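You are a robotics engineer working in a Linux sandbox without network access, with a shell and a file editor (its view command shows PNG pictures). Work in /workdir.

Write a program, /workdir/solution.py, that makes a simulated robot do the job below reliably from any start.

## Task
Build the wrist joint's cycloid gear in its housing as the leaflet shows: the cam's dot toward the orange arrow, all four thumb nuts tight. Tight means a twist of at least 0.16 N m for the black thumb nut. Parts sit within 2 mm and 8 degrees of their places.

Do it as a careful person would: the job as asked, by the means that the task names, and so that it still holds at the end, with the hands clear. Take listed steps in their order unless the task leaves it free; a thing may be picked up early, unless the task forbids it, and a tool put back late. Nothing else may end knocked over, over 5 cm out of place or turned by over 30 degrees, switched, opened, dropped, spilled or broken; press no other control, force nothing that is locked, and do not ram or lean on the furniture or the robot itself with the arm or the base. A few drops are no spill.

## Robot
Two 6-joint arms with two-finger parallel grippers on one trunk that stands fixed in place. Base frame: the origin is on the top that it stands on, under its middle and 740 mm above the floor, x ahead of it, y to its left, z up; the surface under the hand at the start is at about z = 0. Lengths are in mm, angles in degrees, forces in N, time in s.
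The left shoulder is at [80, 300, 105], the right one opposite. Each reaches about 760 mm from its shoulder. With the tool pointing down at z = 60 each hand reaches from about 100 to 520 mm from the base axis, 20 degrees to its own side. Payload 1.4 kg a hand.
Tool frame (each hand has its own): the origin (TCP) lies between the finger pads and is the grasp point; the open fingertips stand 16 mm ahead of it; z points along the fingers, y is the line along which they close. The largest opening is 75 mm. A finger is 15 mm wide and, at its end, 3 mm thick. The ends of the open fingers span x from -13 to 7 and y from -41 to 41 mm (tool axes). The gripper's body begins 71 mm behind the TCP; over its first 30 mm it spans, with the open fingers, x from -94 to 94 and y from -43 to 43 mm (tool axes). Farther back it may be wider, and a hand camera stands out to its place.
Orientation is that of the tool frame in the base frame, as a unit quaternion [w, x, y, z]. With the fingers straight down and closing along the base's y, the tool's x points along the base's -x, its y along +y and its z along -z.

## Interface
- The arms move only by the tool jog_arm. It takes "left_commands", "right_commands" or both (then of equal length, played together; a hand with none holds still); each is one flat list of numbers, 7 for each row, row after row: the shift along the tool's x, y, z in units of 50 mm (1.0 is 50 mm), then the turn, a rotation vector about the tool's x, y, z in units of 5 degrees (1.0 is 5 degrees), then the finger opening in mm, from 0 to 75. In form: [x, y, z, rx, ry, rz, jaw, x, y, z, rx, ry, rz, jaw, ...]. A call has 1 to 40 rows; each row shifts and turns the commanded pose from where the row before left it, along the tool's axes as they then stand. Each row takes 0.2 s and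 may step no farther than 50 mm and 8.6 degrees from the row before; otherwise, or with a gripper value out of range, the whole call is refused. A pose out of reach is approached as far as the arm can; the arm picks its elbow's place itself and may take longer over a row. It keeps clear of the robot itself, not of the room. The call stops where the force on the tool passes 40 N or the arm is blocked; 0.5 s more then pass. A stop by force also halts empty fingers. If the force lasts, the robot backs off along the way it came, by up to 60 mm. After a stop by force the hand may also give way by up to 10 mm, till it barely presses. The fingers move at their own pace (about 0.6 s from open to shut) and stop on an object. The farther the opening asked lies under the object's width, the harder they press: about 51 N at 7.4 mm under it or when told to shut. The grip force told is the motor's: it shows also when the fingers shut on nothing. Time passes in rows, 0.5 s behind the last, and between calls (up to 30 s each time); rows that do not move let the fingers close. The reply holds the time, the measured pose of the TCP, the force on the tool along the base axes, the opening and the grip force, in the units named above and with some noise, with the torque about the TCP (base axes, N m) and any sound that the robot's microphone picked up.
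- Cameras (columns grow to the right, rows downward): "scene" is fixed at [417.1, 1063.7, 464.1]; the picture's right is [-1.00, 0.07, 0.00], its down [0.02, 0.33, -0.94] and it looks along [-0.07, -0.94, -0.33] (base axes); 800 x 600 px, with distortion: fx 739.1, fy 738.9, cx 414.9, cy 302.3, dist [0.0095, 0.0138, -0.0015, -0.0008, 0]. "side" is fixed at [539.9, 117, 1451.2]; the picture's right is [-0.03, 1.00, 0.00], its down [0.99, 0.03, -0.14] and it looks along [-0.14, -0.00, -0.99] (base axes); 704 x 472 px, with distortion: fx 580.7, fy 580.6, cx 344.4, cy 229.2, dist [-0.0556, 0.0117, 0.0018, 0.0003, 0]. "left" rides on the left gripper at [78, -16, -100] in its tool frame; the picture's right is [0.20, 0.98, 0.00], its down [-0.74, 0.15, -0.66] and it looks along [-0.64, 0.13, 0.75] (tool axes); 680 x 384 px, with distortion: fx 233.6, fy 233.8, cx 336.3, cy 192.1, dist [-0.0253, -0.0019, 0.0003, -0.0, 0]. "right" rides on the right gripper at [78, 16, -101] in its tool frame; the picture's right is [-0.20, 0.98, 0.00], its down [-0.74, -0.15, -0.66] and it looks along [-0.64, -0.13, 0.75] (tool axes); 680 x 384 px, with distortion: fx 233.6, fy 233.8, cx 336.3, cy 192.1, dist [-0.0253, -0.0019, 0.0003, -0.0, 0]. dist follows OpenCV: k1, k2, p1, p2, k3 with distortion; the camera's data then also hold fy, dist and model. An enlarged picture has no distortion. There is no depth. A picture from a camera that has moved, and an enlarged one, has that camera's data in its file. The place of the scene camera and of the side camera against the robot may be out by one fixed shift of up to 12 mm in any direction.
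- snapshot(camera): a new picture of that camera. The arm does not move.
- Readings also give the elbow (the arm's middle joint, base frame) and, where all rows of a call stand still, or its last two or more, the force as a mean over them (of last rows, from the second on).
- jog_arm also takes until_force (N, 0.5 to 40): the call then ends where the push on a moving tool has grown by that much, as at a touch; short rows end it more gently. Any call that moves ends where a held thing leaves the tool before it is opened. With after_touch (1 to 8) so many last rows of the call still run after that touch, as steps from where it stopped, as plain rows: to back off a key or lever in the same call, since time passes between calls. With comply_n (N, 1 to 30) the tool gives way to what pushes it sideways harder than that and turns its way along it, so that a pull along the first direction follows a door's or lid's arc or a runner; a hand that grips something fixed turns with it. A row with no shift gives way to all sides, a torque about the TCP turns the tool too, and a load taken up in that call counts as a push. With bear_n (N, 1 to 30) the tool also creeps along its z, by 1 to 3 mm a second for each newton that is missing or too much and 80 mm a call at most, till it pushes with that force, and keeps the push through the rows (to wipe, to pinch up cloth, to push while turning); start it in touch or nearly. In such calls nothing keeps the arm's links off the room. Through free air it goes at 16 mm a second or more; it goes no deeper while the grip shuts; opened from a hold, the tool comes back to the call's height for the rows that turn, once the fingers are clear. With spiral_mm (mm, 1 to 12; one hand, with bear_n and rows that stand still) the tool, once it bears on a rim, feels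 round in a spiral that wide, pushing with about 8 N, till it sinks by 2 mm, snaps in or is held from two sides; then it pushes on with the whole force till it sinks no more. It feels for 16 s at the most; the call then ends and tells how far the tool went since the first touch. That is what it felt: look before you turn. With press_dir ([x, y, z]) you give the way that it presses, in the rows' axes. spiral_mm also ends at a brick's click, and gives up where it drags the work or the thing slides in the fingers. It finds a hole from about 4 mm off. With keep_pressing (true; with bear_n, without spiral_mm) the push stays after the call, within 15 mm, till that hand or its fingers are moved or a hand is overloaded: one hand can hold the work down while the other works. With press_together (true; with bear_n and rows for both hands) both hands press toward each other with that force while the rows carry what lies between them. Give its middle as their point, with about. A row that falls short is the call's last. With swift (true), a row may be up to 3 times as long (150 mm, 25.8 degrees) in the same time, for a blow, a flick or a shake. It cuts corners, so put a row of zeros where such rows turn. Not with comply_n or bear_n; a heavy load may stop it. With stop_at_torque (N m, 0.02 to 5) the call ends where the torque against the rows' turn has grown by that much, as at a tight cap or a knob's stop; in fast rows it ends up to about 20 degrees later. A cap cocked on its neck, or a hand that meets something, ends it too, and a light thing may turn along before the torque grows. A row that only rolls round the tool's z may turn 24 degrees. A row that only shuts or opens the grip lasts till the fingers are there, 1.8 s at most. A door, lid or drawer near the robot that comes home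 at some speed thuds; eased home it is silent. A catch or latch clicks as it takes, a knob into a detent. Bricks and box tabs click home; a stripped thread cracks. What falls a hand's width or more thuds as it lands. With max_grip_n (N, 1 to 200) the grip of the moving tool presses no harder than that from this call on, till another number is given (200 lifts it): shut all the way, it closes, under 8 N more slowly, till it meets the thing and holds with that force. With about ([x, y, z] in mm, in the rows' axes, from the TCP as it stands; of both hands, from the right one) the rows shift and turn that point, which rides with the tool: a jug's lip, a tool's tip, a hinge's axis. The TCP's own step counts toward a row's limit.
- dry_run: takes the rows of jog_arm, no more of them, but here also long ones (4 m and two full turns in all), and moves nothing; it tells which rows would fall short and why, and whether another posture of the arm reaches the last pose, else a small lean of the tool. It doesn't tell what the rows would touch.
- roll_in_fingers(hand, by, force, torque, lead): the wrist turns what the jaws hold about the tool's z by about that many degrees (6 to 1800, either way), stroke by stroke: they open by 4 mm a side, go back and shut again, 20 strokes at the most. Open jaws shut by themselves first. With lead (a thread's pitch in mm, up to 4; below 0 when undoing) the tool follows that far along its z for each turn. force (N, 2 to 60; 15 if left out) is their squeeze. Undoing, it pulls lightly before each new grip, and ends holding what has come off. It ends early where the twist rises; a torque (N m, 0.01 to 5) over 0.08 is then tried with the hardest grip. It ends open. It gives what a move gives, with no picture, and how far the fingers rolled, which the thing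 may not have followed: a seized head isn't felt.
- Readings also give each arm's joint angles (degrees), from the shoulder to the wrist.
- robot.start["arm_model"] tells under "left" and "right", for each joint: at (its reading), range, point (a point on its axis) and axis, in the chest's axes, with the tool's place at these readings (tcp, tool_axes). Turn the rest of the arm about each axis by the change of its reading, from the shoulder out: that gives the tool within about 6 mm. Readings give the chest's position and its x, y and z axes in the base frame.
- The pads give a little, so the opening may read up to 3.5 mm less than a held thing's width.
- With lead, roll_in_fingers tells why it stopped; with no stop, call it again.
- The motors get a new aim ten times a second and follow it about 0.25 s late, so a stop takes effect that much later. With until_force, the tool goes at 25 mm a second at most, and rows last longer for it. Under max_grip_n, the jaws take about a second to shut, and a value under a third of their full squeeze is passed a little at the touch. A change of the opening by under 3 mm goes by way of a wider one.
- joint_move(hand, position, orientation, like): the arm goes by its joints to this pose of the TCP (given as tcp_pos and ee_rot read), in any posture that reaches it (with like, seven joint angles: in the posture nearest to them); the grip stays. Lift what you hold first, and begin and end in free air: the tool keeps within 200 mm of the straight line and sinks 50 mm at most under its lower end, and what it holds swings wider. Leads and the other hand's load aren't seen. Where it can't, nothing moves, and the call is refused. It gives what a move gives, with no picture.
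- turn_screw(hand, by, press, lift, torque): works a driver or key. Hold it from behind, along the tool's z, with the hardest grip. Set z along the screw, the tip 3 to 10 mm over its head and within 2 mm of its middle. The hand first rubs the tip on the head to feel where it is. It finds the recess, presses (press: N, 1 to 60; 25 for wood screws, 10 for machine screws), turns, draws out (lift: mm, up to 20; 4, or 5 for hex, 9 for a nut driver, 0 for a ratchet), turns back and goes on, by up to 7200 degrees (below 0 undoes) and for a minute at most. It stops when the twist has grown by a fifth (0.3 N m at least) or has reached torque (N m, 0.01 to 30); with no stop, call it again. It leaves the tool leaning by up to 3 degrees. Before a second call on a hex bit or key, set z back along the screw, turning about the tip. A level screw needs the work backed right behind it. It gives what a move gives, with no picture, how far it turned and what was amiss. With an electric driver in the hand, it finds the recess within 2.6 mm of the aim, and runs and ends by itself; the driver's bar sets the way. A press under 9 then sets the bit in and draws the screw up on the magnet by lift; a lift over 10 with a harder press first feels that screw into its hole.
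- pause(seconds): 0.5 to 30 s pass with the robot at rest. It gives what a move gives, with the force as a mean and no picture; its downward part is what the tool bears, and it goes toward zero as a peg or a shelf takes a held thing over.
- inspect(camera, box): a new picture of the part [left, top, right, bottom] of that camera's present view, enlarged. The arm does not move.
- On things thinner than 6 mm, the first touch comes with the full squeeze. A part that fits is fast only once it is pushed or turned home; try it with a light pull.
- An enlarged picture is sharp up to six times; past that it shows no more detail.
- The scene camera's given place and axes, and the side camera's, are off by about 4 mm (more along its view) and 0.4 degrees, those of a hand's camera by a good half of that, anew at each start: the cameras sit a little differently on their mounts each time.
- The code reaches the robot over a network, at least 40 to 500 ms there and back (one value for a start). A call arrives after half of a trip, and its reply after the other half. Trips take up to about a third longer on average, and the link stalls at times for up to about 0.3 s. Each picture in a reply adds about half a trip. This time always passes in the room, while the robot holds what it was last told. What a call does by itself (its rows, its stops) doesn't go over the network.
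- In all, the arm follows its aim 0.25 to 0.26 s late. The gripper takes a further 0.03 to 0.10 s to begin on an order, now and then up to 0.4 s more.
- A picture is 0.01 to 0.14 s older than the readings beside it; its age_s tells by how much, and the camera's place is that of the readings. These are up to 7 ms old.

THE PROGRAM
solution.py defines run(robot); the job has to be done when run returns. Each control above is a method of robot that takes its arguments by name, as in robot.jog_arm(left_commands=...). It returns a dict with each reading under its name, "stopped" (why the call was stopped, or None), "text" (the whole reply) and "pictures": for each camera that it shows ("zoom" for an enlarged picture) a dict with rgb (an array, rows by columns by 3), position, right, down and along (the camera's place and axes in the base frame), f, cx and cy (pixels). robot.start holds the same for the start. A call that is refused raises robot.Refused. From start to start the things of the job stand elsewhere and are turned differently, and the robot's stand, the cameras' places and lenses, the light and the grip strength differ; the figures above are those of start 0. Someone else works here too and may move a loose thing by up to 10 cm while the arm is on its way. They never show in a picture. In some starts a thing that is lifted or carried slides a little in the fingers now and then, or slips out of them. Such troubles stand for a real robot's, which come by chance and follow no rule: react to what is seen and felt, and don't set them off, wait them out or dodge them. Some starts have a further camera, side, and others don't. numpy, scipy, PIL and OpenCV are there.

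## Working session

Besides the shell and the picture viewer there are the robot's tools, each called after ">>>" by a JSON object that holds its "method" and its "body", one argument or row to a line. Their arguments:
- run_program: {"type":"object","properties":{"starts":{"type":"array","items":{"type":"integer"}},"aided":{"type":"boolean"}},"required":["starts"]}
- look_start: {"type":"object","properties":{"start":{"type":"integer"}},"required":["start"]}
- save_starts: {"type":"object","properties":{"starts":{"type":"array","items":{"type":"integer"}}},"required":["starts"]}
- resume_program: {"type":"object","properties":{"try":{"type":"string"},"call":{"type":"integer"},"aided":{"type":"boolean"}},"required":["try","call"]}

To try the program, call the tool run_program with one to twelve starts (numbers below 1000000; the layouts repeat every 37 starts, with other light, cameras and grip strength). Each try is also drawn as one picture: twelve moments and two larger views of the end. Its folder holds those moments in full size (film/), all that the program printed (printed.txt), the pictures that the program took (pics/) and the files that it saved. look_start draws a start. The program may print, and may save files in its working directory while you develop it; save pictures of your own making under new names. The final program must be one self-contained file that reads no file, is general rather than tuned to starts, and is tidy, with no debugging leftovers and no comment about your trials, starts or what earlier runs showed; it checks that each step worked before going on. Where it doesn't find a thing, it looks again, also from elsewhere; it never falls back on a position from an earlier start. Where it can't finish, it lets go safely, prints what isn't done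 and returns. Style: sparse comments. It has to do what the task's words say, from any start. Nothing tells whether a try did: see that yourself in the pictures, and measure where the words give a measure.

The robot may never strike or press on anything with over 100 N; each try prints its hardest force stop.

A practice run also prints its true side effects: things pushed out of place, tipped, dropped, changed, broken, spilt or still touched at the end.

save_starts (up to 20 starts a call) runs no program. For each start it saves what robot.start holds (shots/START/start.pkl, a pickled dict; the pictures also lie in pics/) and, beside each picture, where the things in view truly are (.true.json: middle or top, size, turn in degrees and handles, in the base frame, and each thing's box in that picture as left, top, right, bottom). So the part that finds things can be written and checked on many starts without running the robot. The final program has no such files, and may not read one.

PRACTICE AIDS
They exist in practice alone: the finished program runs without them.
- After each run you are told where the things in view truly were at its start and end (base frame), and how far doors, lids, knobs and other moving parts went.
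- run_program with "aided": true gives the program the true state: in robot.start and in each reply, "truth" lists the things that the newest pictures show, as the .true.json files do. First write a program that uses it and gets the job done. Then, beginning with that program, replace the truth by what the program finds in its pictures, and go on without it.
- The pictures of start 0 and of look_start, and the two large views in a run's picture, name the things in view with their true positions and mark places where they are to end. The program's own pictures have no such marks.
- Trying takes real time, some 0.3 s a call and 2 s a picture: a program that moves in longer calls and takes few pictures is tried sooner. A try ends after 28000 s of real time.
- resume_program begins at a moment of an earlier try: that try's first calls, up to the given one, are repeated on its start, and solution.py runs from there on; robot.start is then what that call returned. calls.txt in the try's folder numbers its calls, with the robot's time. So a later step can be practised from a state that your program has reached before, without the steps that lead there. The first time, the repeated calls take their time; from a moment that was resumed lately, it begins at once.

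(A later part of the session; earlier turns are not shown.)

```bash
cd /workdir; cat mod/85_fitting.py mod/10_geometry.py mod/15_dev.py
```

```text
# ---------------------------------------------------------------- setting parts in

# Where to aim beside the seat on each try: toward the camera and across, in units of the part's leeway.
TRIALS = [(0, 0), (0, 0), (1, 0), (-1, 0), (0, 1), (0, -1), (1.8, 0), (-1.8, 0), (1, 1), (-1, -1), (1, -1), (-1, 1)]
TIGHT = 0.2
STROKE_STEP = 8 * DEG
NUT_OPENING = NUT.width + 16


class Fitter(Handler):
    def press_home(self, arm, seated, level):
        """Lowers the held part with a light push; tells how far it stays up."""
        lag = arm.aimed() - arm.q
        while True:
            depth = max(level - 12, -4.5)
            path = arm.joints(seated @ shift(z=[(level + depth) / 2, depth]) @ inv(arm.hold)) + lag
            if np.isnan(path).any():
                raise Trouble(f"the {arm.name} arm cannot reach the seat")
            arm.move(path, 6)
            log("    push", depth, step_of(inv(seated) @ arm.held_pose()) / [DEG, DEG, DEG, 1, 1, 1], arm.force)  #dev
            before, level = level, (inv(seated) @ arm.held_pose())[2, 3]
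            if before - level < 2 or (level < 1.8 and depth < -4):
                return level

    def set_in(self, arm, seat):
        """Lines the held part up over its seat by eye and pushes it home; False if it is badly held for that."""
        kind, room = arm.load.kind, self.room
        folds, rise = kind.folds or 36, hover_height(kind, seat)
        places = kind.seats[seat] @ spin(2, np.arange(folds) * 2 * np.pi / folds)
        costs = self.seat_effort(arm, room.housing @ places @ inv(arm.hold), kind.width + 5, rise)
        if not np.isfinite(costs.min()):
            return False
        place = places[costs.argmin()]
        gate = kind.mouth + 2.5 - place[2, 3]
        hover = shift(z=rise) @ room.housing @ place @ inv(arm.hold)
        self.go(arm, self.vantage(arm, hover, apply(room.housing, HOUSING.samples[::3, :3]), [], 0.35))
        log("set", kind.name, seat, arm.name, "q", arm.q / DEG, "cost", costs.min(), "aside", (arm.tool() - hover)[:3, 3])  #dev
        self.study_hold(arm)
        housing = first_seen = self.look_at_housing(arm, room.housing)
        if norm((arm.tool() - hover)[:2, 3]) > 15:
            self.go(arm, arm.joints(hover), 8.0)
        toward = inv(room.housing @ place) @ arm.camera()
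        toward = spin(2, np.arctan2(toward[1, 3], toward[0, 3]))
        for trial in TRIALS:
            aside = shift(*apply(toward, [1.1 * trial[0], 1.1 * trial[1], 0]))
            for look in range(5):
                miss = step_of(inv(housing @ place @ aside) @ arm.held_pose())
                log("  miss", miss / [DEG, DEG, DEG, 1, 1, 1], "lag", (arm.aimed() - arm.q) / DEG)  #dev
                if miss[5] < gate + 3 and norm(miss[3:5]) + abs(miss[2]) * kind.radius * bool(kind.folds) < 0.7 + 0.2 * look:
                    break
                goal = housing @ place @ aside @ shift(z=gate + 6 * (miss[5] > gate + 16)) @ inv(arm.hold)
                if np.isnan(arm.joints(goal)).any():
                    return False
                if miss[5] > gate + 10:
                    arm.nudge(shift(z=3) @ goal)
                arm.settle(goal, 0.6, arm.hold[:3, 3])
                self.study_hold(arm)
                housing = self.look_at_housing(arm, first_seen, 0.35 if kind is COVER else 0.7)
            level = self.press_home(arm, housing @ place @ aside, gate)
            if level < 2.8 and norm((inv(housing @ place) @ arm.held_pose())[:2, 3]) < 3.3:
                log("SEATED", kind.name, TRIALS.index(trial), apply(inv(toward), (inv(housing @ place) @ arm.held_pose())[:3, 3]))  #dev
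                self.release(arm, seat, housing, place)
                return True
            log("STUCK", kind.name, trial, apply(inv(toward), (inv(housing @ place) @ arm.held_pose())[:3, 3]))  #dev
            arm.nudge(housing @ place @ shift(z=gate + 4) @ inv(arm.hold))
            self.study_hold(arm)
            housing = self.look_at_housing(arm, first_seen, 0.35 if kind is COVER else 0.7)
        return False

    def release(self, arm, seat, housing, place):
        """Lets go of a part in its seat, and looks whether it stays there as it should."""
        thing, kind, room = arm.load, arm.load.kind, self.room
        tool = housing @ place @ inv(arm.hold)
        self.let_go(arm, room.housing @ place, 7)
        thing.seat = seat
        arm.steer(shift(z=min(hover_height(kind, seat), 20)) @ tool)
        arm.steer(shift(z=max(hover_height(kind, seat), 35)) @ tool)
        if kind is COVER:
            miss = inv(housing) @ self.look_at_housing(arm, housing, 2.0)
        else:
            miss = self.misfit(arm, thing, self.look_at_housing(arm, housing))
        log("SITS", kind.name, None if miss is None else step_of(miss) / [DEG, DEG, DEG, 1, 1, 1])  #dev
        if miss is None:
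            self.lose(thing)
        elif norm(miss[:3, 3]) > 2.3 or tilt_of(miss) > 4 * DEG:
            thing.seat, thing.pose = None, thing.pose @ miss

    def misfit(self, arm, thing, housing):
        """How a built-in part stands against its pose on the map; None if it does not show."""
        kind, seen = thing.kind, housing @ inv(self.room.housing)
        others = [(HOUSING, housing)] + [(t.kind.shape, seen @ t.pose) for t in self.room.built() if t is not thing]
        expected = seen @ thing.pose
        picture = arm.zoom(cage(expected @ shift(z=-5), kind.radius + 4, kind.height + 14))
        guesses = [(0, expected @ shift(z=z)) for z in (0, -2, 2, 4, 7, 11, 15)]
        fit = best_fit(picture, kind.shape, guesses, [0.02, 0.02, 0.1, 0.6, 0.6, 5], 1.2, others, expected)
        log("  misfit", kind.name, fit.quality, fit.count, show("sits", picture, (kind.shape, fit.pose, others)))  #dev
        return inv(expected) @ fit.pose if fit.quality > 0.55 else None

    # ---- parts that fell on the housing

    def search_gear(self, kind):
        """Looks over the housing from several sides for a missing part."""
        room, spent = self.room, []
        for _ in range(3):
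            arm = self.take_outlook(cage(room.housing @ shift(z=20), 55, 30), [f[:2] for f in room.fixtures()], spent)
            spent.append(arm.camera()[:3, 3])
            self.notice(arm)
            if kind not in self.missing():
                return
            housing = self.look_at_housing(arm, room.housing)
            pose = self.find_on_gear(arm, kind, housing)
            if pose is not None:
                thing = Thing(kind, room.housing @ inv(housing) @ pose)
                room.things.append(thing)
                return self.take_as_seated(thing)

    def find_on_gear(self, arm, kind, housing):
        room, seen = self.room, housing @ inv(self.room.housing)
        parts = [(t.kind, seen @ t.pose) for t in room.things if norm(t.middle() - housing[:3, 3]) < 170]
        others = [(HOUSING, housing)] + [(other.shape, pose) for other, pose in parts]
        picture = arm.zoom(cage(housing, 130 if kind is COVER else 88, 65))
        eye = picture.place[:3, 3]
        if kind is COVER:
            fit = max((fit_fallen(picture, kind, apply(housing, z * UP), 75, []) for z in (35, 62)), key=merit)
            log("  fallen", kind.name, fit.quality, fit.count, show("fallen", picture, (kind.shape, fit.pose)))  #dev
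            return fit.pose if fit.quality > 0.65 else None
        mask = colours(picture, arm.tone)[kind.colour]
        v, u = np.nonzero(mask)
        spots = picture.on_level(np.c_[u, v], housing[2, 3] + 1) if len(u) else np.zeros((0, 3))
        over = solid(boxes=[([-70, -70, 0], [70, 70, 60])]).hides(apply(inv(housing), spots), apply(inv(housing), eye))
        mask[v, u] = over & unhidden(picture, spots, [(o.shape, pose) for o, pose in parts if o.colour == kind.colour])
        pixel = norm(eye - housing[:3, 3]) / picture.f
        mask = cv2.morphologyEx(mask.astype("u1"), cv2.MORPH_OPEN, np.ones((int(1.5 / pixel) + 1,) * 2, "u1"))
        mask = cv2.morphologyEx(mask, cv2.MORPH_CLOSE, np.ones((int(kind.radius / 2 / pixel) + 1,) * 2, "u1"))
        for centre, _, _ in sorted(patches(mask, 0.3 * (kind.radius / pixel) ** 2), key=lambda patch: -patch[1])[:3]:
            ray = np.vstack([picture.on_level([centre], housing[2, 3] + z) for z in range(75, -20, -2)])
            gaps = np.min([distance_to(shape, apply(inv(pose), ray)) for shape, pose in others], 0)
            middle = ray[(gaps < min(kind.radius, kind.height / 2)).argmax() or -1]
            close = arm.zoom(cage(shift(*middle - 12 * UP), 1.7 * kind.radius + 8, 24))
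            fit = fit_fallen(close, kind, middle, 5 + kind.radius / 2, [])
            fit = refine([close], kind.shape, fit.pose, [0.1, 0.1, 0.1, 4, 4, 4], 1.0, others)
            log("  fallen", kind.name, fit.quality, fit.count, apply(inv(housing), kind.middle(fit.pose)), tilt_of(fit.pose) / DEG, apply(inv(housing), middle), show("fallen", close, (kind.shape, fit.pose, others)))  #dev
            if fit.quality > 0.7 and well_seen(close, kind, fit):
                return fit.pose
        return None

    def take_as_seated(self, thing):
        """Counts a part as built in if it has dropped into a free seat."""
        kind, room = thing.kind, self.room
        for seat in set(range(len(kind.seats))) - {t.seat for t in room.built(kind)}:
            place = room.housing @ kind.seats[seat]
            pose = turned_like(thing.pose, place, kind)
            miss = step_of(inv(place) @ pose)
            if norm(miss[3:5]) < 2 and abs(miss[5]) < 3 and norm(miss[:3]) < 6 * DEG:
                thing.seat, thing.pose = seat, place

    # ---- the thumb nuts

    def widest_stroke(self, thing):
        """The arm and the row of grasps, in clockwise order, that turn a nut farthest in one go."""
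        turns, best = -STROKE_STEP * np.arange(90), (0.0, None, None)
        for arm, pitch in product(self.arms, (4, 11, 18, 26, 34)):
            options = grasp(NUT.tips[0], pitch * DEG, turns)
            q = arm.joints(np.array([thing.pose @ shift(z=z) @ options for z in (0, -9, 25)]), 4 * DEG)
            fine = ~np.isnan(q).any((0, 2))
            if fine.any():
                fine[fine] = self.room.clearance(arm, q[0, fine], NUT_OPENING, enough=4) > 2
            first = 0
            for k in range(len(turns)):
                if not fine[k] or (k > first and abs(q[0, k] - q[0, k - 1]).max() > 3 * STROKE_STEP):
                    first = k + 1
                    continue
                score = (k - first) * (1 - 0.005 * abs(pitch - 11)) * (1 - norm(arm.foot - thing.middle()) / 2000)
                best = max(best, (score, arm, options[first:k + 1]), key=lambda option: option[0])
        if best[0] < 2:
            raise Trouble("a thumb nut cannot be turned")
        return best[1:]

    def tighten(self, thing):
        """Runs a nut down its stud, stroke by stroke, till it bears on the cover and takes the twist."""
        room, (arm, options) = self.room, self.widest_stroke(thing)
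        log("tighten", thing.seat, arm.name, len(options))  #dev
        arm.jaw, housing = NUT_OPENING, room.housing
        self.go(arm, arm.joints(shift(z=25) @ thing.pose @ options[0]))
        twisted = False
        for _ in range(int(14 * 2 * np.pi / STROKE_STEP / len(options))):
            housing = self.look_at_housing(arm, housing)
            miss = self.misfit(arm, thing, housing)
            if miss is None:
                raise Trouble("a thumb nut does not show on its stud")
            thing.pose = thing.pose @ shift(z=miss[2, 3])
            level = thing.pose[2, 3] - PLATE_HEIGHT - NUT_SEAT
            log("NUT", level, miss[:2, 3], twisted)  #dev
            pose = housing @ inv(room.housing) @ thing.pose
            if twisted and level < 1.8:
                thing.tight = True
                arm.steer(shift(z=35) @ arm.tool())
                return
            arm.steer(pose @ options[0])
            arm.settle(pose @ options[0], 1.0)
            arm.grip(NUT.width - 8)
            done, twisted = self.stroke(arm, pose, options, level)
            arm.grip(NUT_OPENING)
            back = arm.joints(pose @ shift(z=1) @ options[done::-1])
            arm.play(back[~np.isnan(back[:, 0])])
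            arm.trim_aim()
        raise Trouble("a thumb nut does not come tight")

    def stroke(self, arm, pose, options, level):
        """Turns the gripped nut, slowly where it may meet the cover; tells how far, and whether it came tight."""
        path = arm.joints(pose @ shift(z=-3) @ options)
        if np.isnan(path).any() or not arm.holds():
            raise Trouble("a thumb nut is not gripped")
        free = int((level - 1.5) / THREAD_PITCH * 2 * np.pi / STROKE_STEP)
        done, twists = 0, [0.0]
        while done < len(path) - 1:
            last = min(max(free, done + (1 if twists[-1] > TIGHT / 2 else 2)), len(path) - 1)
            arm.play(path[done + 1:last + 1])
            done = last
            log("    turn", done, arm.torque, arm.width, (inv(pose @ options[done]) @ arm.tool())[:3, 3], (arm.aimed() - arm.q) / DEG)  #dev
            if done < free and arm.torque[2] < 0.3:
                arm.drags.append(arm.torque[2])
            twists.append(arm.torque[2] - np.median(arm.drags[-9:]))
            if min(twists[-2:]) > TIGHT:
                return done, True
        return done, False


"""Builds the cycloid gear: cam, rollers, disc, flange, bearing, cover and four thumb nuts.

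The arms are calibrated on the housing with their own cameras. Every part is found by colour, measured
by fitting its edges, checked in the fingers, set in with a light push and looked at again afterwards.
Lengths are in mm and angles in radians; poses are 4 x 4 matrices.
"""
from contextlib import suppress
from copy import copy
from dataclasses import dataclass
from itertools import product

import cv2
import numpy as np
from scipy.linalg import block_diag
from scipy.sparse.csgraph import dijkstra
from scipy.spatial.transform import Rotation

DEG = np.pi / 180
UP = np.array([0.0, 0.0, 1.0])
norm = np.linalg.norm


class Trouble(Exception):
    """A step did not work out."""


# ---------------------------------------------------------------- geometry

def spin(axis, angle):
    angle = np.asarray(angle, float)
    i, j = (axis + 1) % 3, (axis + 2) % 3
    T = np.zeros(angle.shape + (4, 4))
    T[..., axis, axis] = T[..., 3, 3] = 1
    T[..., i, i] = T[..., j, j] = np.cos(angle)
    T[..., j, i] = np.sin(angle)
    T[..., i, j] = -np.sin(angle)
    return T


def shift(x=0.0, y=0.0, z=0.0):
    x, y, z = np.broadcast_arrays(x, y, z)
    T = np.zeros(x.shape + (4, 4)) + np.eye(4)
    T[..., 0, 3], T[..., 1, 3], T[..., 2, 3] = x, y, z
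    return T


def upright(x, y, z, yaw=0.0):
    return shift(x, y, z) @ spin(2, yaw)


def inv(T):
    out = np.zeros_like(T)
    out[..., :3, :3] = np.swapaxes(T[..., :3, :3], -1, -2)
    out[..., :3, 3] = -np.einsum("...ij,...j->...i", out[..., :3, :3], T[..., :3, 3])
    out[..., 3, 3] = 1
    return out


def apply(T, points):
    return np.asarray(points, float) @ T[:3, :3].T + T[:3, 3]


def motion(step):
    """The pose for a rotation vector and a shift."""
    T = shift(*step[3:6])
    T[:3, :3] = cv2.Rodrigues(np.array(step[:3], float))[0]
    return T


def step_of(T):
    return np.r_[Rotation.from_matrix(T[:3, :3]).as_rotvec(), T[:3, 3]]


def unit(v):
    return v / (norm(v, axis=-1, keepdims=True) + 1e-12)


def wrap(angle, period=2 * np.pi):
    return (angle + period / 2) % period - period / 2


def yaw_of(T):
    return np.arctan2(T[..., 1, 0] - T[..., 0, 1], T[..., 0, 0] + T[..., 1, 1])


def tilt_of(T):
    return np.arccos(np.clip(T[..., 2, 2], -1, 1))


def levelled(pose):
    return upright(*pose[:3, 3], yaw_of(pose))


def polar(radius, angle):
    return np.stack([radius * np.cos(angle), radius * np.sin(angle)], -1)


def ring_of(count, radius, first=0.0):
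    return polar(radius, first + np.arange(count) * 2 * np.pi / count)


import time as _t, pickle as _p, os as _os, zlib as _z  #dev
np.set_printoptions(precision=2, suppress=True, linewidth=250)  #dev
_T0 = _t.process_time(); _NOW = [0.0]; _N = [0]  #dev
def log(*a):  #dev
    with open("log.txt", "a") as f: print("%6.1f %4.0f" % (_NOW[0], _t.process_time() - _T0), *[round(float(x), 2) if isinstance(x, (float, np.floating)) else x for x in a], file=f)  #dev
def rec(**d):  #dev
    with open("rec.pkl", "ab") as f: _p.dump(dict(d, t=_NOW[0]), f)  #dev
def odd(reply):  #dev
    _NOW[0] = reply["time"]  #dev
    for l in reply["text"].split("\n"):  #dev
        if l.split(":")[0].replace("left_", "").replace("right_", "") not in ("time", "tcp_pos", "ee_rot", "force", "torque", "grip_width", "gripper_force", "joint angles", "elbow", "chest position", "chest axes", "mean force", "stops so far") and "joints allow" not in l: log("  !", l[:260])  #dev
def _save(s, name):  #dev
    _p.dump((s.__dict__ | {"arms": None, "room": None}, [dict(a.__dict__, robot=None, reply=None, load=None, lens=None) for a in s.arms], dict(housing=s.room.housing, leaflet=s.room.leaflet), [(t.kind.name, t.pose, t.seat) for t in s.room.things]), open(name + ".state", "wb")); log("STATE", name)  #dev
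def _name(shape): return next((k.name for k in KINDS if k.shape is shape), "housing" if shape is HOUSING else "closed" if shape is CLOSED_HOUSING else None)  #dev
def show(name, picture, *items):  #dev
    im = (255 * (picture.rgb[:, :, ::-1] / 255.0) ** 0.8).astype("u1").copy(); _N[0] += 1  #dev
    for it, col in zip(items, [(0, 0, 255), (0, 255, 0), (255, 0, 255)] * 9):  #dev
        for u in outline(picture, *it)[1]: cv2.circle(im, tuple(int(x) for x in u * 16), 14, col, -1, cv2.LINE_AA, 4)  #dev
    it = items[0] if items else (None, None)  #dev
    rec(what="show", n=_N[0], name=name, key=_z.crc32(picture.rgb[::8, ::8].tobytes()), place=picture.place, kind=_name(it[0]), pose=it[1], others=[(_name(s), p) for s, p in (it[2] if len(it) > 2 else []) if _name(s)], jaw=getattr(picture, "jaw", None), mount=picture.hand and picture.hand[1])  #dev
    cv2.imwrite("ov_%03d_%s.jpg" % (_N[0], name.replace(" ", "_")), im, [1, 80]); return _N[0]  #dev
```

```bash
cd /workdir; cat mod/50_sight.py; sed -n 1,250p mod/70_eyes.py
```

```text
# ---------------------------------------------------------------- colours

def chroma(picture):
    """Per pixel: log of red over green, log of green over blue, log of green."""
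    if "chroma" not in picture.cache:
        red, green, blue = cv2.split(np.log(cv2.GaussianBlur(picture.rgb.astype("f"), (0, 0), 0.8) + 8))
        picture.cache["chroma"] = np.dstack([red - green, green - blue, green])
    return picture.cache["chroma"]


def pixel_grid(picture, step):
    return np.mgrid[step // 2:picture.height:step, step // 2:picture.width:step].transpose(1, 2, 0)[..., ::-1]


def table_tone(picture):
    """The chroma of the blue table top, which tells this camera's colour cast."""
    uv = pixel_grid(picture, 6).reshape(-1, 2)
    spots = picture.on_level(uv, 0)
    values = chroma(picture)[uv[:, 1], uv[:, 0]]
    values = values[(norm(spots[:, :2] - (300, 0), axis=1) < 450) & (values[:, 2] > 4.1)]
    usual = np.array([-0.15, -0.17])
    values = values[norm(values[:, :2] - usual, axis=1) < 0.18]
    if len(values) < 60:
        return np.r_[usual, 4.8]
    seeds = values[::len(values) // 60, :2]
    near = norm(values[:, :2] - seeds[:, None], axis=2) < 0.03
    return np.median(values[near[(near.sum(1) * np.exp(-12 * seeds.sum(1))).argmax()]], axis=0)


def colours(picture, tone):
    warm, yellow, light = cv2.split((chroma(picture) - tone).astype("f"))
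    grey = (abs(warm - 0.13) < 0.13) & (abs(yellow - 0.13) < 0.15)
    return {"table": (abs(warm) < 0.06) & (abs(yellow) < 0.07) & (light > -0.7),
            "gold": (yellow > 0.33) & (yellow > 1.4 * warm) & (warm > 0.14),
            "orange": (warm > 0.36) & (yellow > 0.5 * warm) & (yellow < 1.35 * warm),
            "red": (warm > 0.27) & (yellow < 0.55 * warm),
            "blue": (warm < -0.08) & (yellow < -0.09),
            "black": grey & (light < -0.55),
            "white": grey & (warm > 0.1) & (light > 0.05)}


def patches(mask, least=4):
    """The connected patches of a mask: their centres, their areas and a rim of pixels round each."""
    count, labels, stats, centres = cv2.connectedComponentsWithStats(mask.astype("u1"))
    for k in range(1, count):
        left, top, width, height, area = stats[k]
        if area >= least:
            window = np.s_[max(top - 7, 0):top + height + 7, max(left - 7, 0):left + width + 7]
            away = cv2.distanceTransform((labels[window] != k).astype("u1"), cv2.DIST_L2, 3)
            rim = np.zeros(mask.shape, bool)
            rim[window] = (away > 3) & (away < 7)
            yield centres[k], area, rim


def stands_out(picture, tone, kind, pose, others):
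    """Whether a part fitted on the table has its own colour inside its outline, and table round it."""
    masks = colours(picture, tone)
    hull = cv2.convexHull(outline(picture, kind.shape, pose, others)[1].astype(np.int32))
    inside = cv2.fillConvexPoly(np.zeros(picture.rgb.shape[:2], "u1"), hull, 1)
    depth = (cv2.distanceTransform(inside, cv2.DIST_L2, 3) - cv2.distanceTransform(1 - inside, cv2.DIST_L2, 3))
    depth /= np.sqrt(inside.sum()) + 1
    core, ring = depth > 0.055, abs(depth + 0.17) < 0.085
    v, u = np.nonzero(ring)
    if not core.any() or len(u) == 0:
        return False
    table = masks["table"][v, u][::5][unhidden(picture, picture.on_level(np.c_[u, v][::5], 1), others)]
    contrast = masks[kind.colour][core].mean() - masks[kind.colour][ring].mean()
    return contrast > {BEARING: 0.1, COVER: 0.2}.get(kind, 0.35) and table.sum() > 0.55 * len(table)


def housing_guesses(picture):
    """Poses of the housing that put its arrow on an orange patch, the likeliest first."""
    masks = colours(picture, table_tone(picture))
    found, nodded = [], copy(picture)
    for centre, area, rim in patches(masks["orange"], 3):
        guesses = []
        # Till it is calibrated, the camera may look a good deal higher or lower than it is read.
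        for nod in np.array([0, -4, 4, -8, 8]) * DEG:
            nodded.place = picture.place @ spin(0, nod)
            spot = nodded.on_level([centre], PLATE_HEIGHT)[0]
            size = area * apply(inv(nodded.place), spot)[2] ** 3 / picture.f ** 2 / (picture.place[2, 3] - PLATE_HEIGHT)
            if 8 < size < 200 and norm(spot[:2]) < 750 and masks["white"][rim].mean() > 0.25:
                poses = upright(*spot, np.arange(0, 360, 6) * DEG) @ shift(-51.5)
                guesses += scan(picture, HOUSING, picture.place @ inv(nodded.place) @ poses, 12, size=70)
        found += sorted(guesses, key=lambda item: -item[0])[:1]
    return sorted(found, key=lambda item: -item[0])

# ---------------------------------------------------------------- getting about and looking

# Spots of the table in the housing's frame; a row of them runs close along each edge of its plate.
TABLE_CELLS = np.array([(x, y, -PLATE_HEIGHT) for x in range(-660, 661, 22) for y in range(-462, 353, 22)])


def cage(pose, radius, height):
    """Points round an upright cylinder."""
    return apply(pose, np.c_[np.tile(ring_of(8, radius), (2, 1)), np.repeat([0, height], 8)])


def tilted(pose, angle):
    return [pose @ spin(0, a * angle) @ spin(1, b * angle) for a in (0, -1, 1) for b in (0, -1, 1)]


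def turned_like(pose, model, kind):
    """Of the poses that a part's symmetry makes the same, the one turned most like the model."""
    if kind in (ROLLER, BEARING) and pose[:3, 2] @ model[:3, 2] < 0:
        pose = pose @ shift(z=kind.height) @ spin(0, np.pi)
    turn = yaw_of(inv(pose) @ model)
    return pose @ spin(2, turn - wrap(turn, 2 * np.pi / kind.folds) if kind.folds else turn)


def merit(fit):
    return fit.quality * fit.count / (fit.count + 15)


def best_fit(picture, shape, guesses, spread, reach, others=(), expected=None):
    fits = [refine([picture], shape, pose, spread, reach, others, expected) for _, pose in guesses]
    return max(fits, key=merit, default=Fit(np.eye(4)))


def toward_table(kind, pose, eye):
    """Slides a pose along the line of sight onto the table; only part of the way in a flat view."""
    ray = unit(kind.middle(pose) - eye)
    return shift(*-ray * kind.lowest(pose) * ray[2] / max(ray[2] ** 2, 0.2)) @ pose


def fit_resting(picture, kind, spot, tilt, span, others):
    """The best fit of a part that rests on the table at this tilt, up to span from the spot."""
    lying = 0 < tilt < np.pi
    turns = np.arange(0, 360 / kind.folds, 90 if lying else min(12, 130 / kind.radius)) if kind.folds else [0]
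    poses = [kind.resting(spot, tilt, heading * DEG, turn * DEG)
             for heading in (range(0, 360, 15) if lying else [0]) for turn in turns]
    fits = [Fit(np.eye(4))]
    for _, pose in scan(picture, kind.shape, poses, span, others, size=50 + kind.radius * 1.5, keep=2)[:6 if lying else 4]:
        pose = toward_table(kind, pose, picture.place[:3, 3])
        vertical = np.outer(pose[2, :3], pose[2, :3])
        sway = (0.06 if lying else 0.006) ** 2 * np.eye(3) + 0.02 * (vertical + np.outer(UP, UP))
        doubt = block_diag(sway, 64 * np.eye(3) - 60 * vertical)
        fits.append(refine([picture], kind.shape, pose, doubt, 1 + kind.radius / 25, others))
    fit = max(fits, key=merit)
    axis = fit.pose[:3, 2]
    level = kind.resting((0, 0), tilt, np.arctan2(axis[1], axis[0]) if lying else 0.0)
    level = level @ spin(2, yaw_of(inv(level) @ fit.pose))
    fit.pose = shift(*kind.middle(fit.pose) - kind.middle(level)) @ level
    return fit


def climb(picture, shape, guesses, span, others):
    """Improves guesses by trying ever smaller turns of them and steps along the line of sight."""
    for step in (1.0, 1.0, 0.6, 0.35):
        better = []
        for _, pose in guesses:
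            toward = unit(pose[:3, 3] - picture.place[:3, 3])
            poses = [pose] + [shift(*toward * way * 9 * step) @ pose for way in (-1, 1)]
            poses += [pose @ spin(axis, way * 3 * DEG * step) for axis in range(3) for way in (-1, 1)]
            better.append(scan(picture, shape, poses, span * step, others, size=110 / step ** 0.6)[:1])
        guesses = sum(better, [])
    return guesses


def fit_fallen(picture, kind, middle, span, others):
    """The best fit of a part that may lie in any way, with its middle up to span from the line of sight to a point."""
    step = 20 if kind.radius < 20 else 14
    most = {ROLLER: 90, BEARING: 90, DISC: 45, COVER: 45}.get(kind, 180)
    turns = np.arange(0, 360 / kind.folds, 90 if kind is CAM else 1000 / (kind.radius + 40)) if kind.folds else [0]
    poses = [upright(*middle, heading) @ spin(1, tilt) @ upright(0, 0, -kind.height / 2, turn * DEG - heading)
             for tilt in np.linspace(0, most, round(most / step) + 1) * DEG
             for heading in np.linspace(0, 2 * np.pi, int(360 * np.sin(tilt) / step) + 1, endpoint=False) for turn in turns]
    guesses = scan(picture, kind.shape, poses, span, others, size=50 + kind.radius)[:10]
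    guesses = climb(picture, kind.shape, guesses, 2 + kind.radius / 8, others)
    return best_fit(picture, kind.shape, guesses, [0.15, 0.15, 0.15, 6, 6, 6], 1 + kind.radius / 25, others)


def well_seen(picture, kind, fit):
    return fit.count > 0.45 * len(kind.shape.edges(apply(inv(fit.pose), picture.place[:3, 3]))[0])


class Scout:
    """Moves the arms through free air, calibrates them and keeps the map of the room."""

    def __init__(self, robot):
        self.arms = [Arm(robot, name) for name in ("left", "right")]
        self.room = Room(self.arms)
        self.rng = np.random.default_rng(0)
        self.cells = TABLE_CELLS
        self.looks = np.zeros(len(self.cells))
        self.bare = np.zeros(len(self.cells), bool)
        self.dismissed = []
        self.fallen = []

    def go(self, arm, q, berth=22.0):
        for other in self.arms:
            if other is not arm and abs(other.aimed() - other.rest).max() > DEG:
                other.move(self.room.route(other, other.rest, 25.0, self.rng))
        arm.move(self.room.route(arm, q, berth, self.rng))

    def viewpoints(self, arm, count, berth, lowest=100.0):
        """Random postures in free air with the camera looking down."""
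        low, high = np.array([[-125, -45, 60, 35, -30, -110], [125, 60, 135, 84, 30, 110]]) * DEG
        q = self.rng.uniform(low, high, (count, 6))
        tools, cameras = arm.tool(q), arm.camera(q)
        fine = (tools[:, 2, 3] > lowest) & (tools[:, 2, 3] < 300) & (cameras[:, 2, 2] < -0.4) & (tools[:, 0, 3] > -30)
        fine[fine] = arm.strain(q[fine]) == 0
        return q[fine], lambda some: self.room.clearance(arm, some, 75, enough=berth + 1) >= berth

    def in_view(self, arm, q, points, jaw=75, screens=()):
        """For each posture, which points the camera has in its picture, clear of the hand and the screens."""
        back, eyes = inv(arm.tool(q)), arm.camera(q)[:, :3, 3]
        local = points @ back[:, :3, :3].swapaxes(1, 2) + back[:, None, :3, 3]
        seen = apply(inv(arm.mount()), local)
        shown = arm.lens.inside(arm.lens.pixels(seen), 12) & (seen[..., 2] > 50)
        for shape, pose in [(hand_shape(jaw), np.eye(4))] + [arm.cargo()] * bool(arm.load):
            shown[shown] = ~shape.hides(apply(inv(pose), local[shown]), apply(inv(pose), arm.mount()[:3, 3]))
        for shape, pose in screens:
            eye, point = np.nonzero(shown)
            shown[shown] = ~shape.hides(apply(inv(pose), points)[point], apply(inv(pose), eyes)[eye])
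        return shown

    def vantage(self, arm, tool, points, screens, share):
        """The nearest posture, with the tool turned as given, from which that share of the points shows."""
        steps = np.array([(0, 0, z) for z in (0, 35, 80)]
                         + [(*step, z) for far in (25, 50, 90) for step in ring_of(8, far) for z in (0, 35, 80)])
        steps = steps[np.argsort(norm(steps, axis=1))]
        best = (-np.inf, arm.joints(tool))
        for step, q in zip(steps, arm.joints(shift(*steps.T) @ tool, 2 * DEG)):
            score = share - 0.002 * norm(step)
            if score <= best[0]:
                break
            if np.isnan(q).any() or (step.any() and self.room.clearance(arm, q, arm.jaw, arm.cargo())[0] < 7):
                continue
            score -= max(share - self.in_view(arm, q[None], points, arm.jaw, screens).mean(), 0)
            score -= 0.1 * max(arm.strain(q) - arm.strain(best[1]), 0)
            best = max(best, (score, q), key=lambda option: option[0])
        return best[1]

    def take_outlook(self, points, screens, spent=()):
        """Brings the arm that has the best close view of points near the housing there; spent are places to avoid."""
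        options = []
        for arm in self.arms:
            q, clear = self.viewpoints(arm, 9000, 22.0)
            q = q[norm(arm.camera(q)[:, :3, 3] - points.mean(0), axis=1) < 340]
            eyes = arm.camera(q)[:, :3, 3]
            score = 8 * self.in_view(arm, q, points, arm.jaw, screens).mean(1) - 0.3 * norm(q - arm.q, axis=1)
            score += 3 * self.in_view(arm, q, cage(self.room.housing, 60, 30), arm.jaw).mean(1)
            rays = eyes - points.mean(0)
            score += 2 * unit(rays)[:, 2] - norm(rays, axis=1) / 90
            for eye in spent:
                score -= 4 * np.exp(-(norm(eyes - eye, axis=1) / 110) ** 2)
            order = np.argsort(-score)[:80]
            options += [(score[k], arm, q[k]) for k in order[clear(q[order])][:1]] if len(q) else []
        if not options:
            raise Trouble("there is no view of the housing")
        _, arm, q = max(options, key=lambda option: option[0])
        self.go(arm, q)
        return arm

    # ---- the housing

    def fit_housing(self, arm, guess, span):
        """Finds the housing in an enlarged picture, up to span from the guess."""
        picture = arm.zoom(cage(guess @ shift(z=-12), 85 + 0.6 * span, 62))
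        toward = unit(guess[:3, 3] - picture.place[:3, 3])
        others = POLE + [(t.kind.shape, t.pose) for t in self.room.built()]
        poses = [guess]
        if span > 20:
            poses = [shift(*toward * far) @ pose @ spin(2, yaw * DEG)
                     for far in (0, -14, 14, -28, 28) for pose in tilted(guess, 5 * DEG) for yaw in (0, -5, 5)]
        guesses = climb(picture, HOUSING, scan(picture, HOUSING, poses, span, others)[:4], 8, others)
        fit = best_fit(picture, HOUSING, guesses, [0.1, 0.1, 0.1, 30, 30, 30], 3, others)
        log("housing", arm.name, fit.quality, fit.count, step_of(inv(guess) @ fit.pose) / [DEG, DEG, DEG, 1, 1, 1], show("housing", picture, (HOUSING, fit.pose, others)))  #dev
        return fit if fit.quality > 0.55 and fit.count > 200 else None

    def find_housing(self):
        for inward, lean in ((20, 0), (40, 0), (5, 0), (30, 15), (55, 10)):
            for arm in self.arms[::-1]:
                self.go(arm, READY + np.array([-inward * arm.side, 0, 0, -lean, 0, 0]) * DEG)
                for _, guess in housing_guesses(arm.snapshot())[:2]:
                    fit = self.fit_housing(arm, guess, 35)
                    if fit and norm(apply(fit.pose, [51.5, 0, 0]) - apply(guess, [51.5, 0, 0])) < 75:
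                        self.room.housing = upright(*fit.pose[:2, 3], PLATE_HEIGHT, yaw_of(fit.pose))
                        self.take_in(arm, fit)
                        return arm
        raise Trouble("the housing was not found")

    def look_at_housing(self, arm, guess, doubt=1.0):
        """Where the housing shows from here; that takes up what the calibration leaves."""
        closed = bool(self.room.built(COVER))
        shape = CLOSED_HOUSING if closed else HOUSING
        others = [(t.kind.shape, t.pose) for t in self.room.built() if t.kind is NUT or not closed]
        if arm.load:
            others.append((arm.load.kind.shape, arm.held_pose()))
        picture = arm.zoom(cage(guess @ shift(z=-12), 80, 62))
        guesses = scan(picture, shape, [guess], 5 * doubt, others, size=200) + [(0, guess)]
        fit = best_fit(picture, shape, guesses, np.array([0.008, 0.008, 0.008, 2, 2, 2]) * doubt, 1.5, others, guess)
        log("  look", fit.quality, fit.count, step_of(inv(guess) @ fit.pose) / [DEG, DEG, DEG, 1, 1, 1], show("look", picture, (shape, fit.pose, others)))  #dev
        return fit.pose if fit.quality > 0.55 and fit.count > 30 else guess

    def take_in(self, arm, fit):
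        """Learns from a sighting, then moves the room's frame so that the arms' feet are where they belong."""
        arm.learn(fit, self.room.housing)
        known = [a for a in self.arms if a.sightings]
        for _ in range(3):
            rows, gaps = [], []
            for a in known:
                x, y, _ = a.true_foot()
                rows += [[1, 0, -y], [0, 1, x], [0, 0, 300]]
                gaps += [x - a.foot[0], y - a.foot[1], 300 * a.error[0]]
            x, y, yaw = -np.linalg.lstsq(np.array(rows), np.array(gaps), rcond=None)[0]
            self.room.housing = upright(x, y, 0, yaw) @ self.room.housing
            for a in known:
                a.error[6:9] = apply(upright(x, y, 0, yaw), a.foot + a.error[6:9]) - a.foot
                a.error[0] += yaw
                a.calibrate(self.room.housing)

    def find_fingertips(self, arm):
        tool = arm.tool()
        picture = arm.zoom(apply(tool, [(x, y, z) for x, z in ((16, 20), (-30, -12)) for y in (-52, 52)]))
        picture.hand = None
        guesses = scan(picture, FINGERTIPS, [tool @ shift(z=z) for z in (0, -3, 3)], 8, size=300)
        fit = best_fit(picture, FINGERTIPS, guesses, [0.006, 0.006, 0.006, 2.5, 2.5, 2.5], 1.2, expected=tool)
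        log("tips", arm.name, fit.quality, (inv(tool) @ fit.pose)[:3, 3], show("tips", picture, (FINGERTIPS, fit.pose)))  #dev
        if fit.quality > 0.75:
            arm.fingertips = (inv(picture.place) @ fit.pose)[:3, 3]

    def telling_view(self, arm):
        """The posture from which a look at the housing tells most about the arm's errors."""
        housing = self.room.housing
        q, clear = self.viewpoints(arm, 12000, 35.0 if len(arm.sightings) > 2 else 50.0, 125.0)
        eyes = arm.camera(q)[:, :3, 3] - housing[:3, 3]
        q = q[(norm(eyes, axis=1) < 430) & (unit(eyes)[:, 2] > 0.45)]
        q = q[self.in_view(arm, q, cage(housing, 72, 25)).mean(1) > 0.85][:250]
        q = q[clear(q)] if len(q) else q
        if len(q) == 0:
            raise Trouble(f"the {arm.name} camera has no view of the housing")
        seen = inv(arm.camera(q)) @ housing
        J = []
        for step in np.diag(arm.DOUBT):
            gaps = inv(housing) @ arm.camera(q, arm.error + 0.01 * step) @ seen
```

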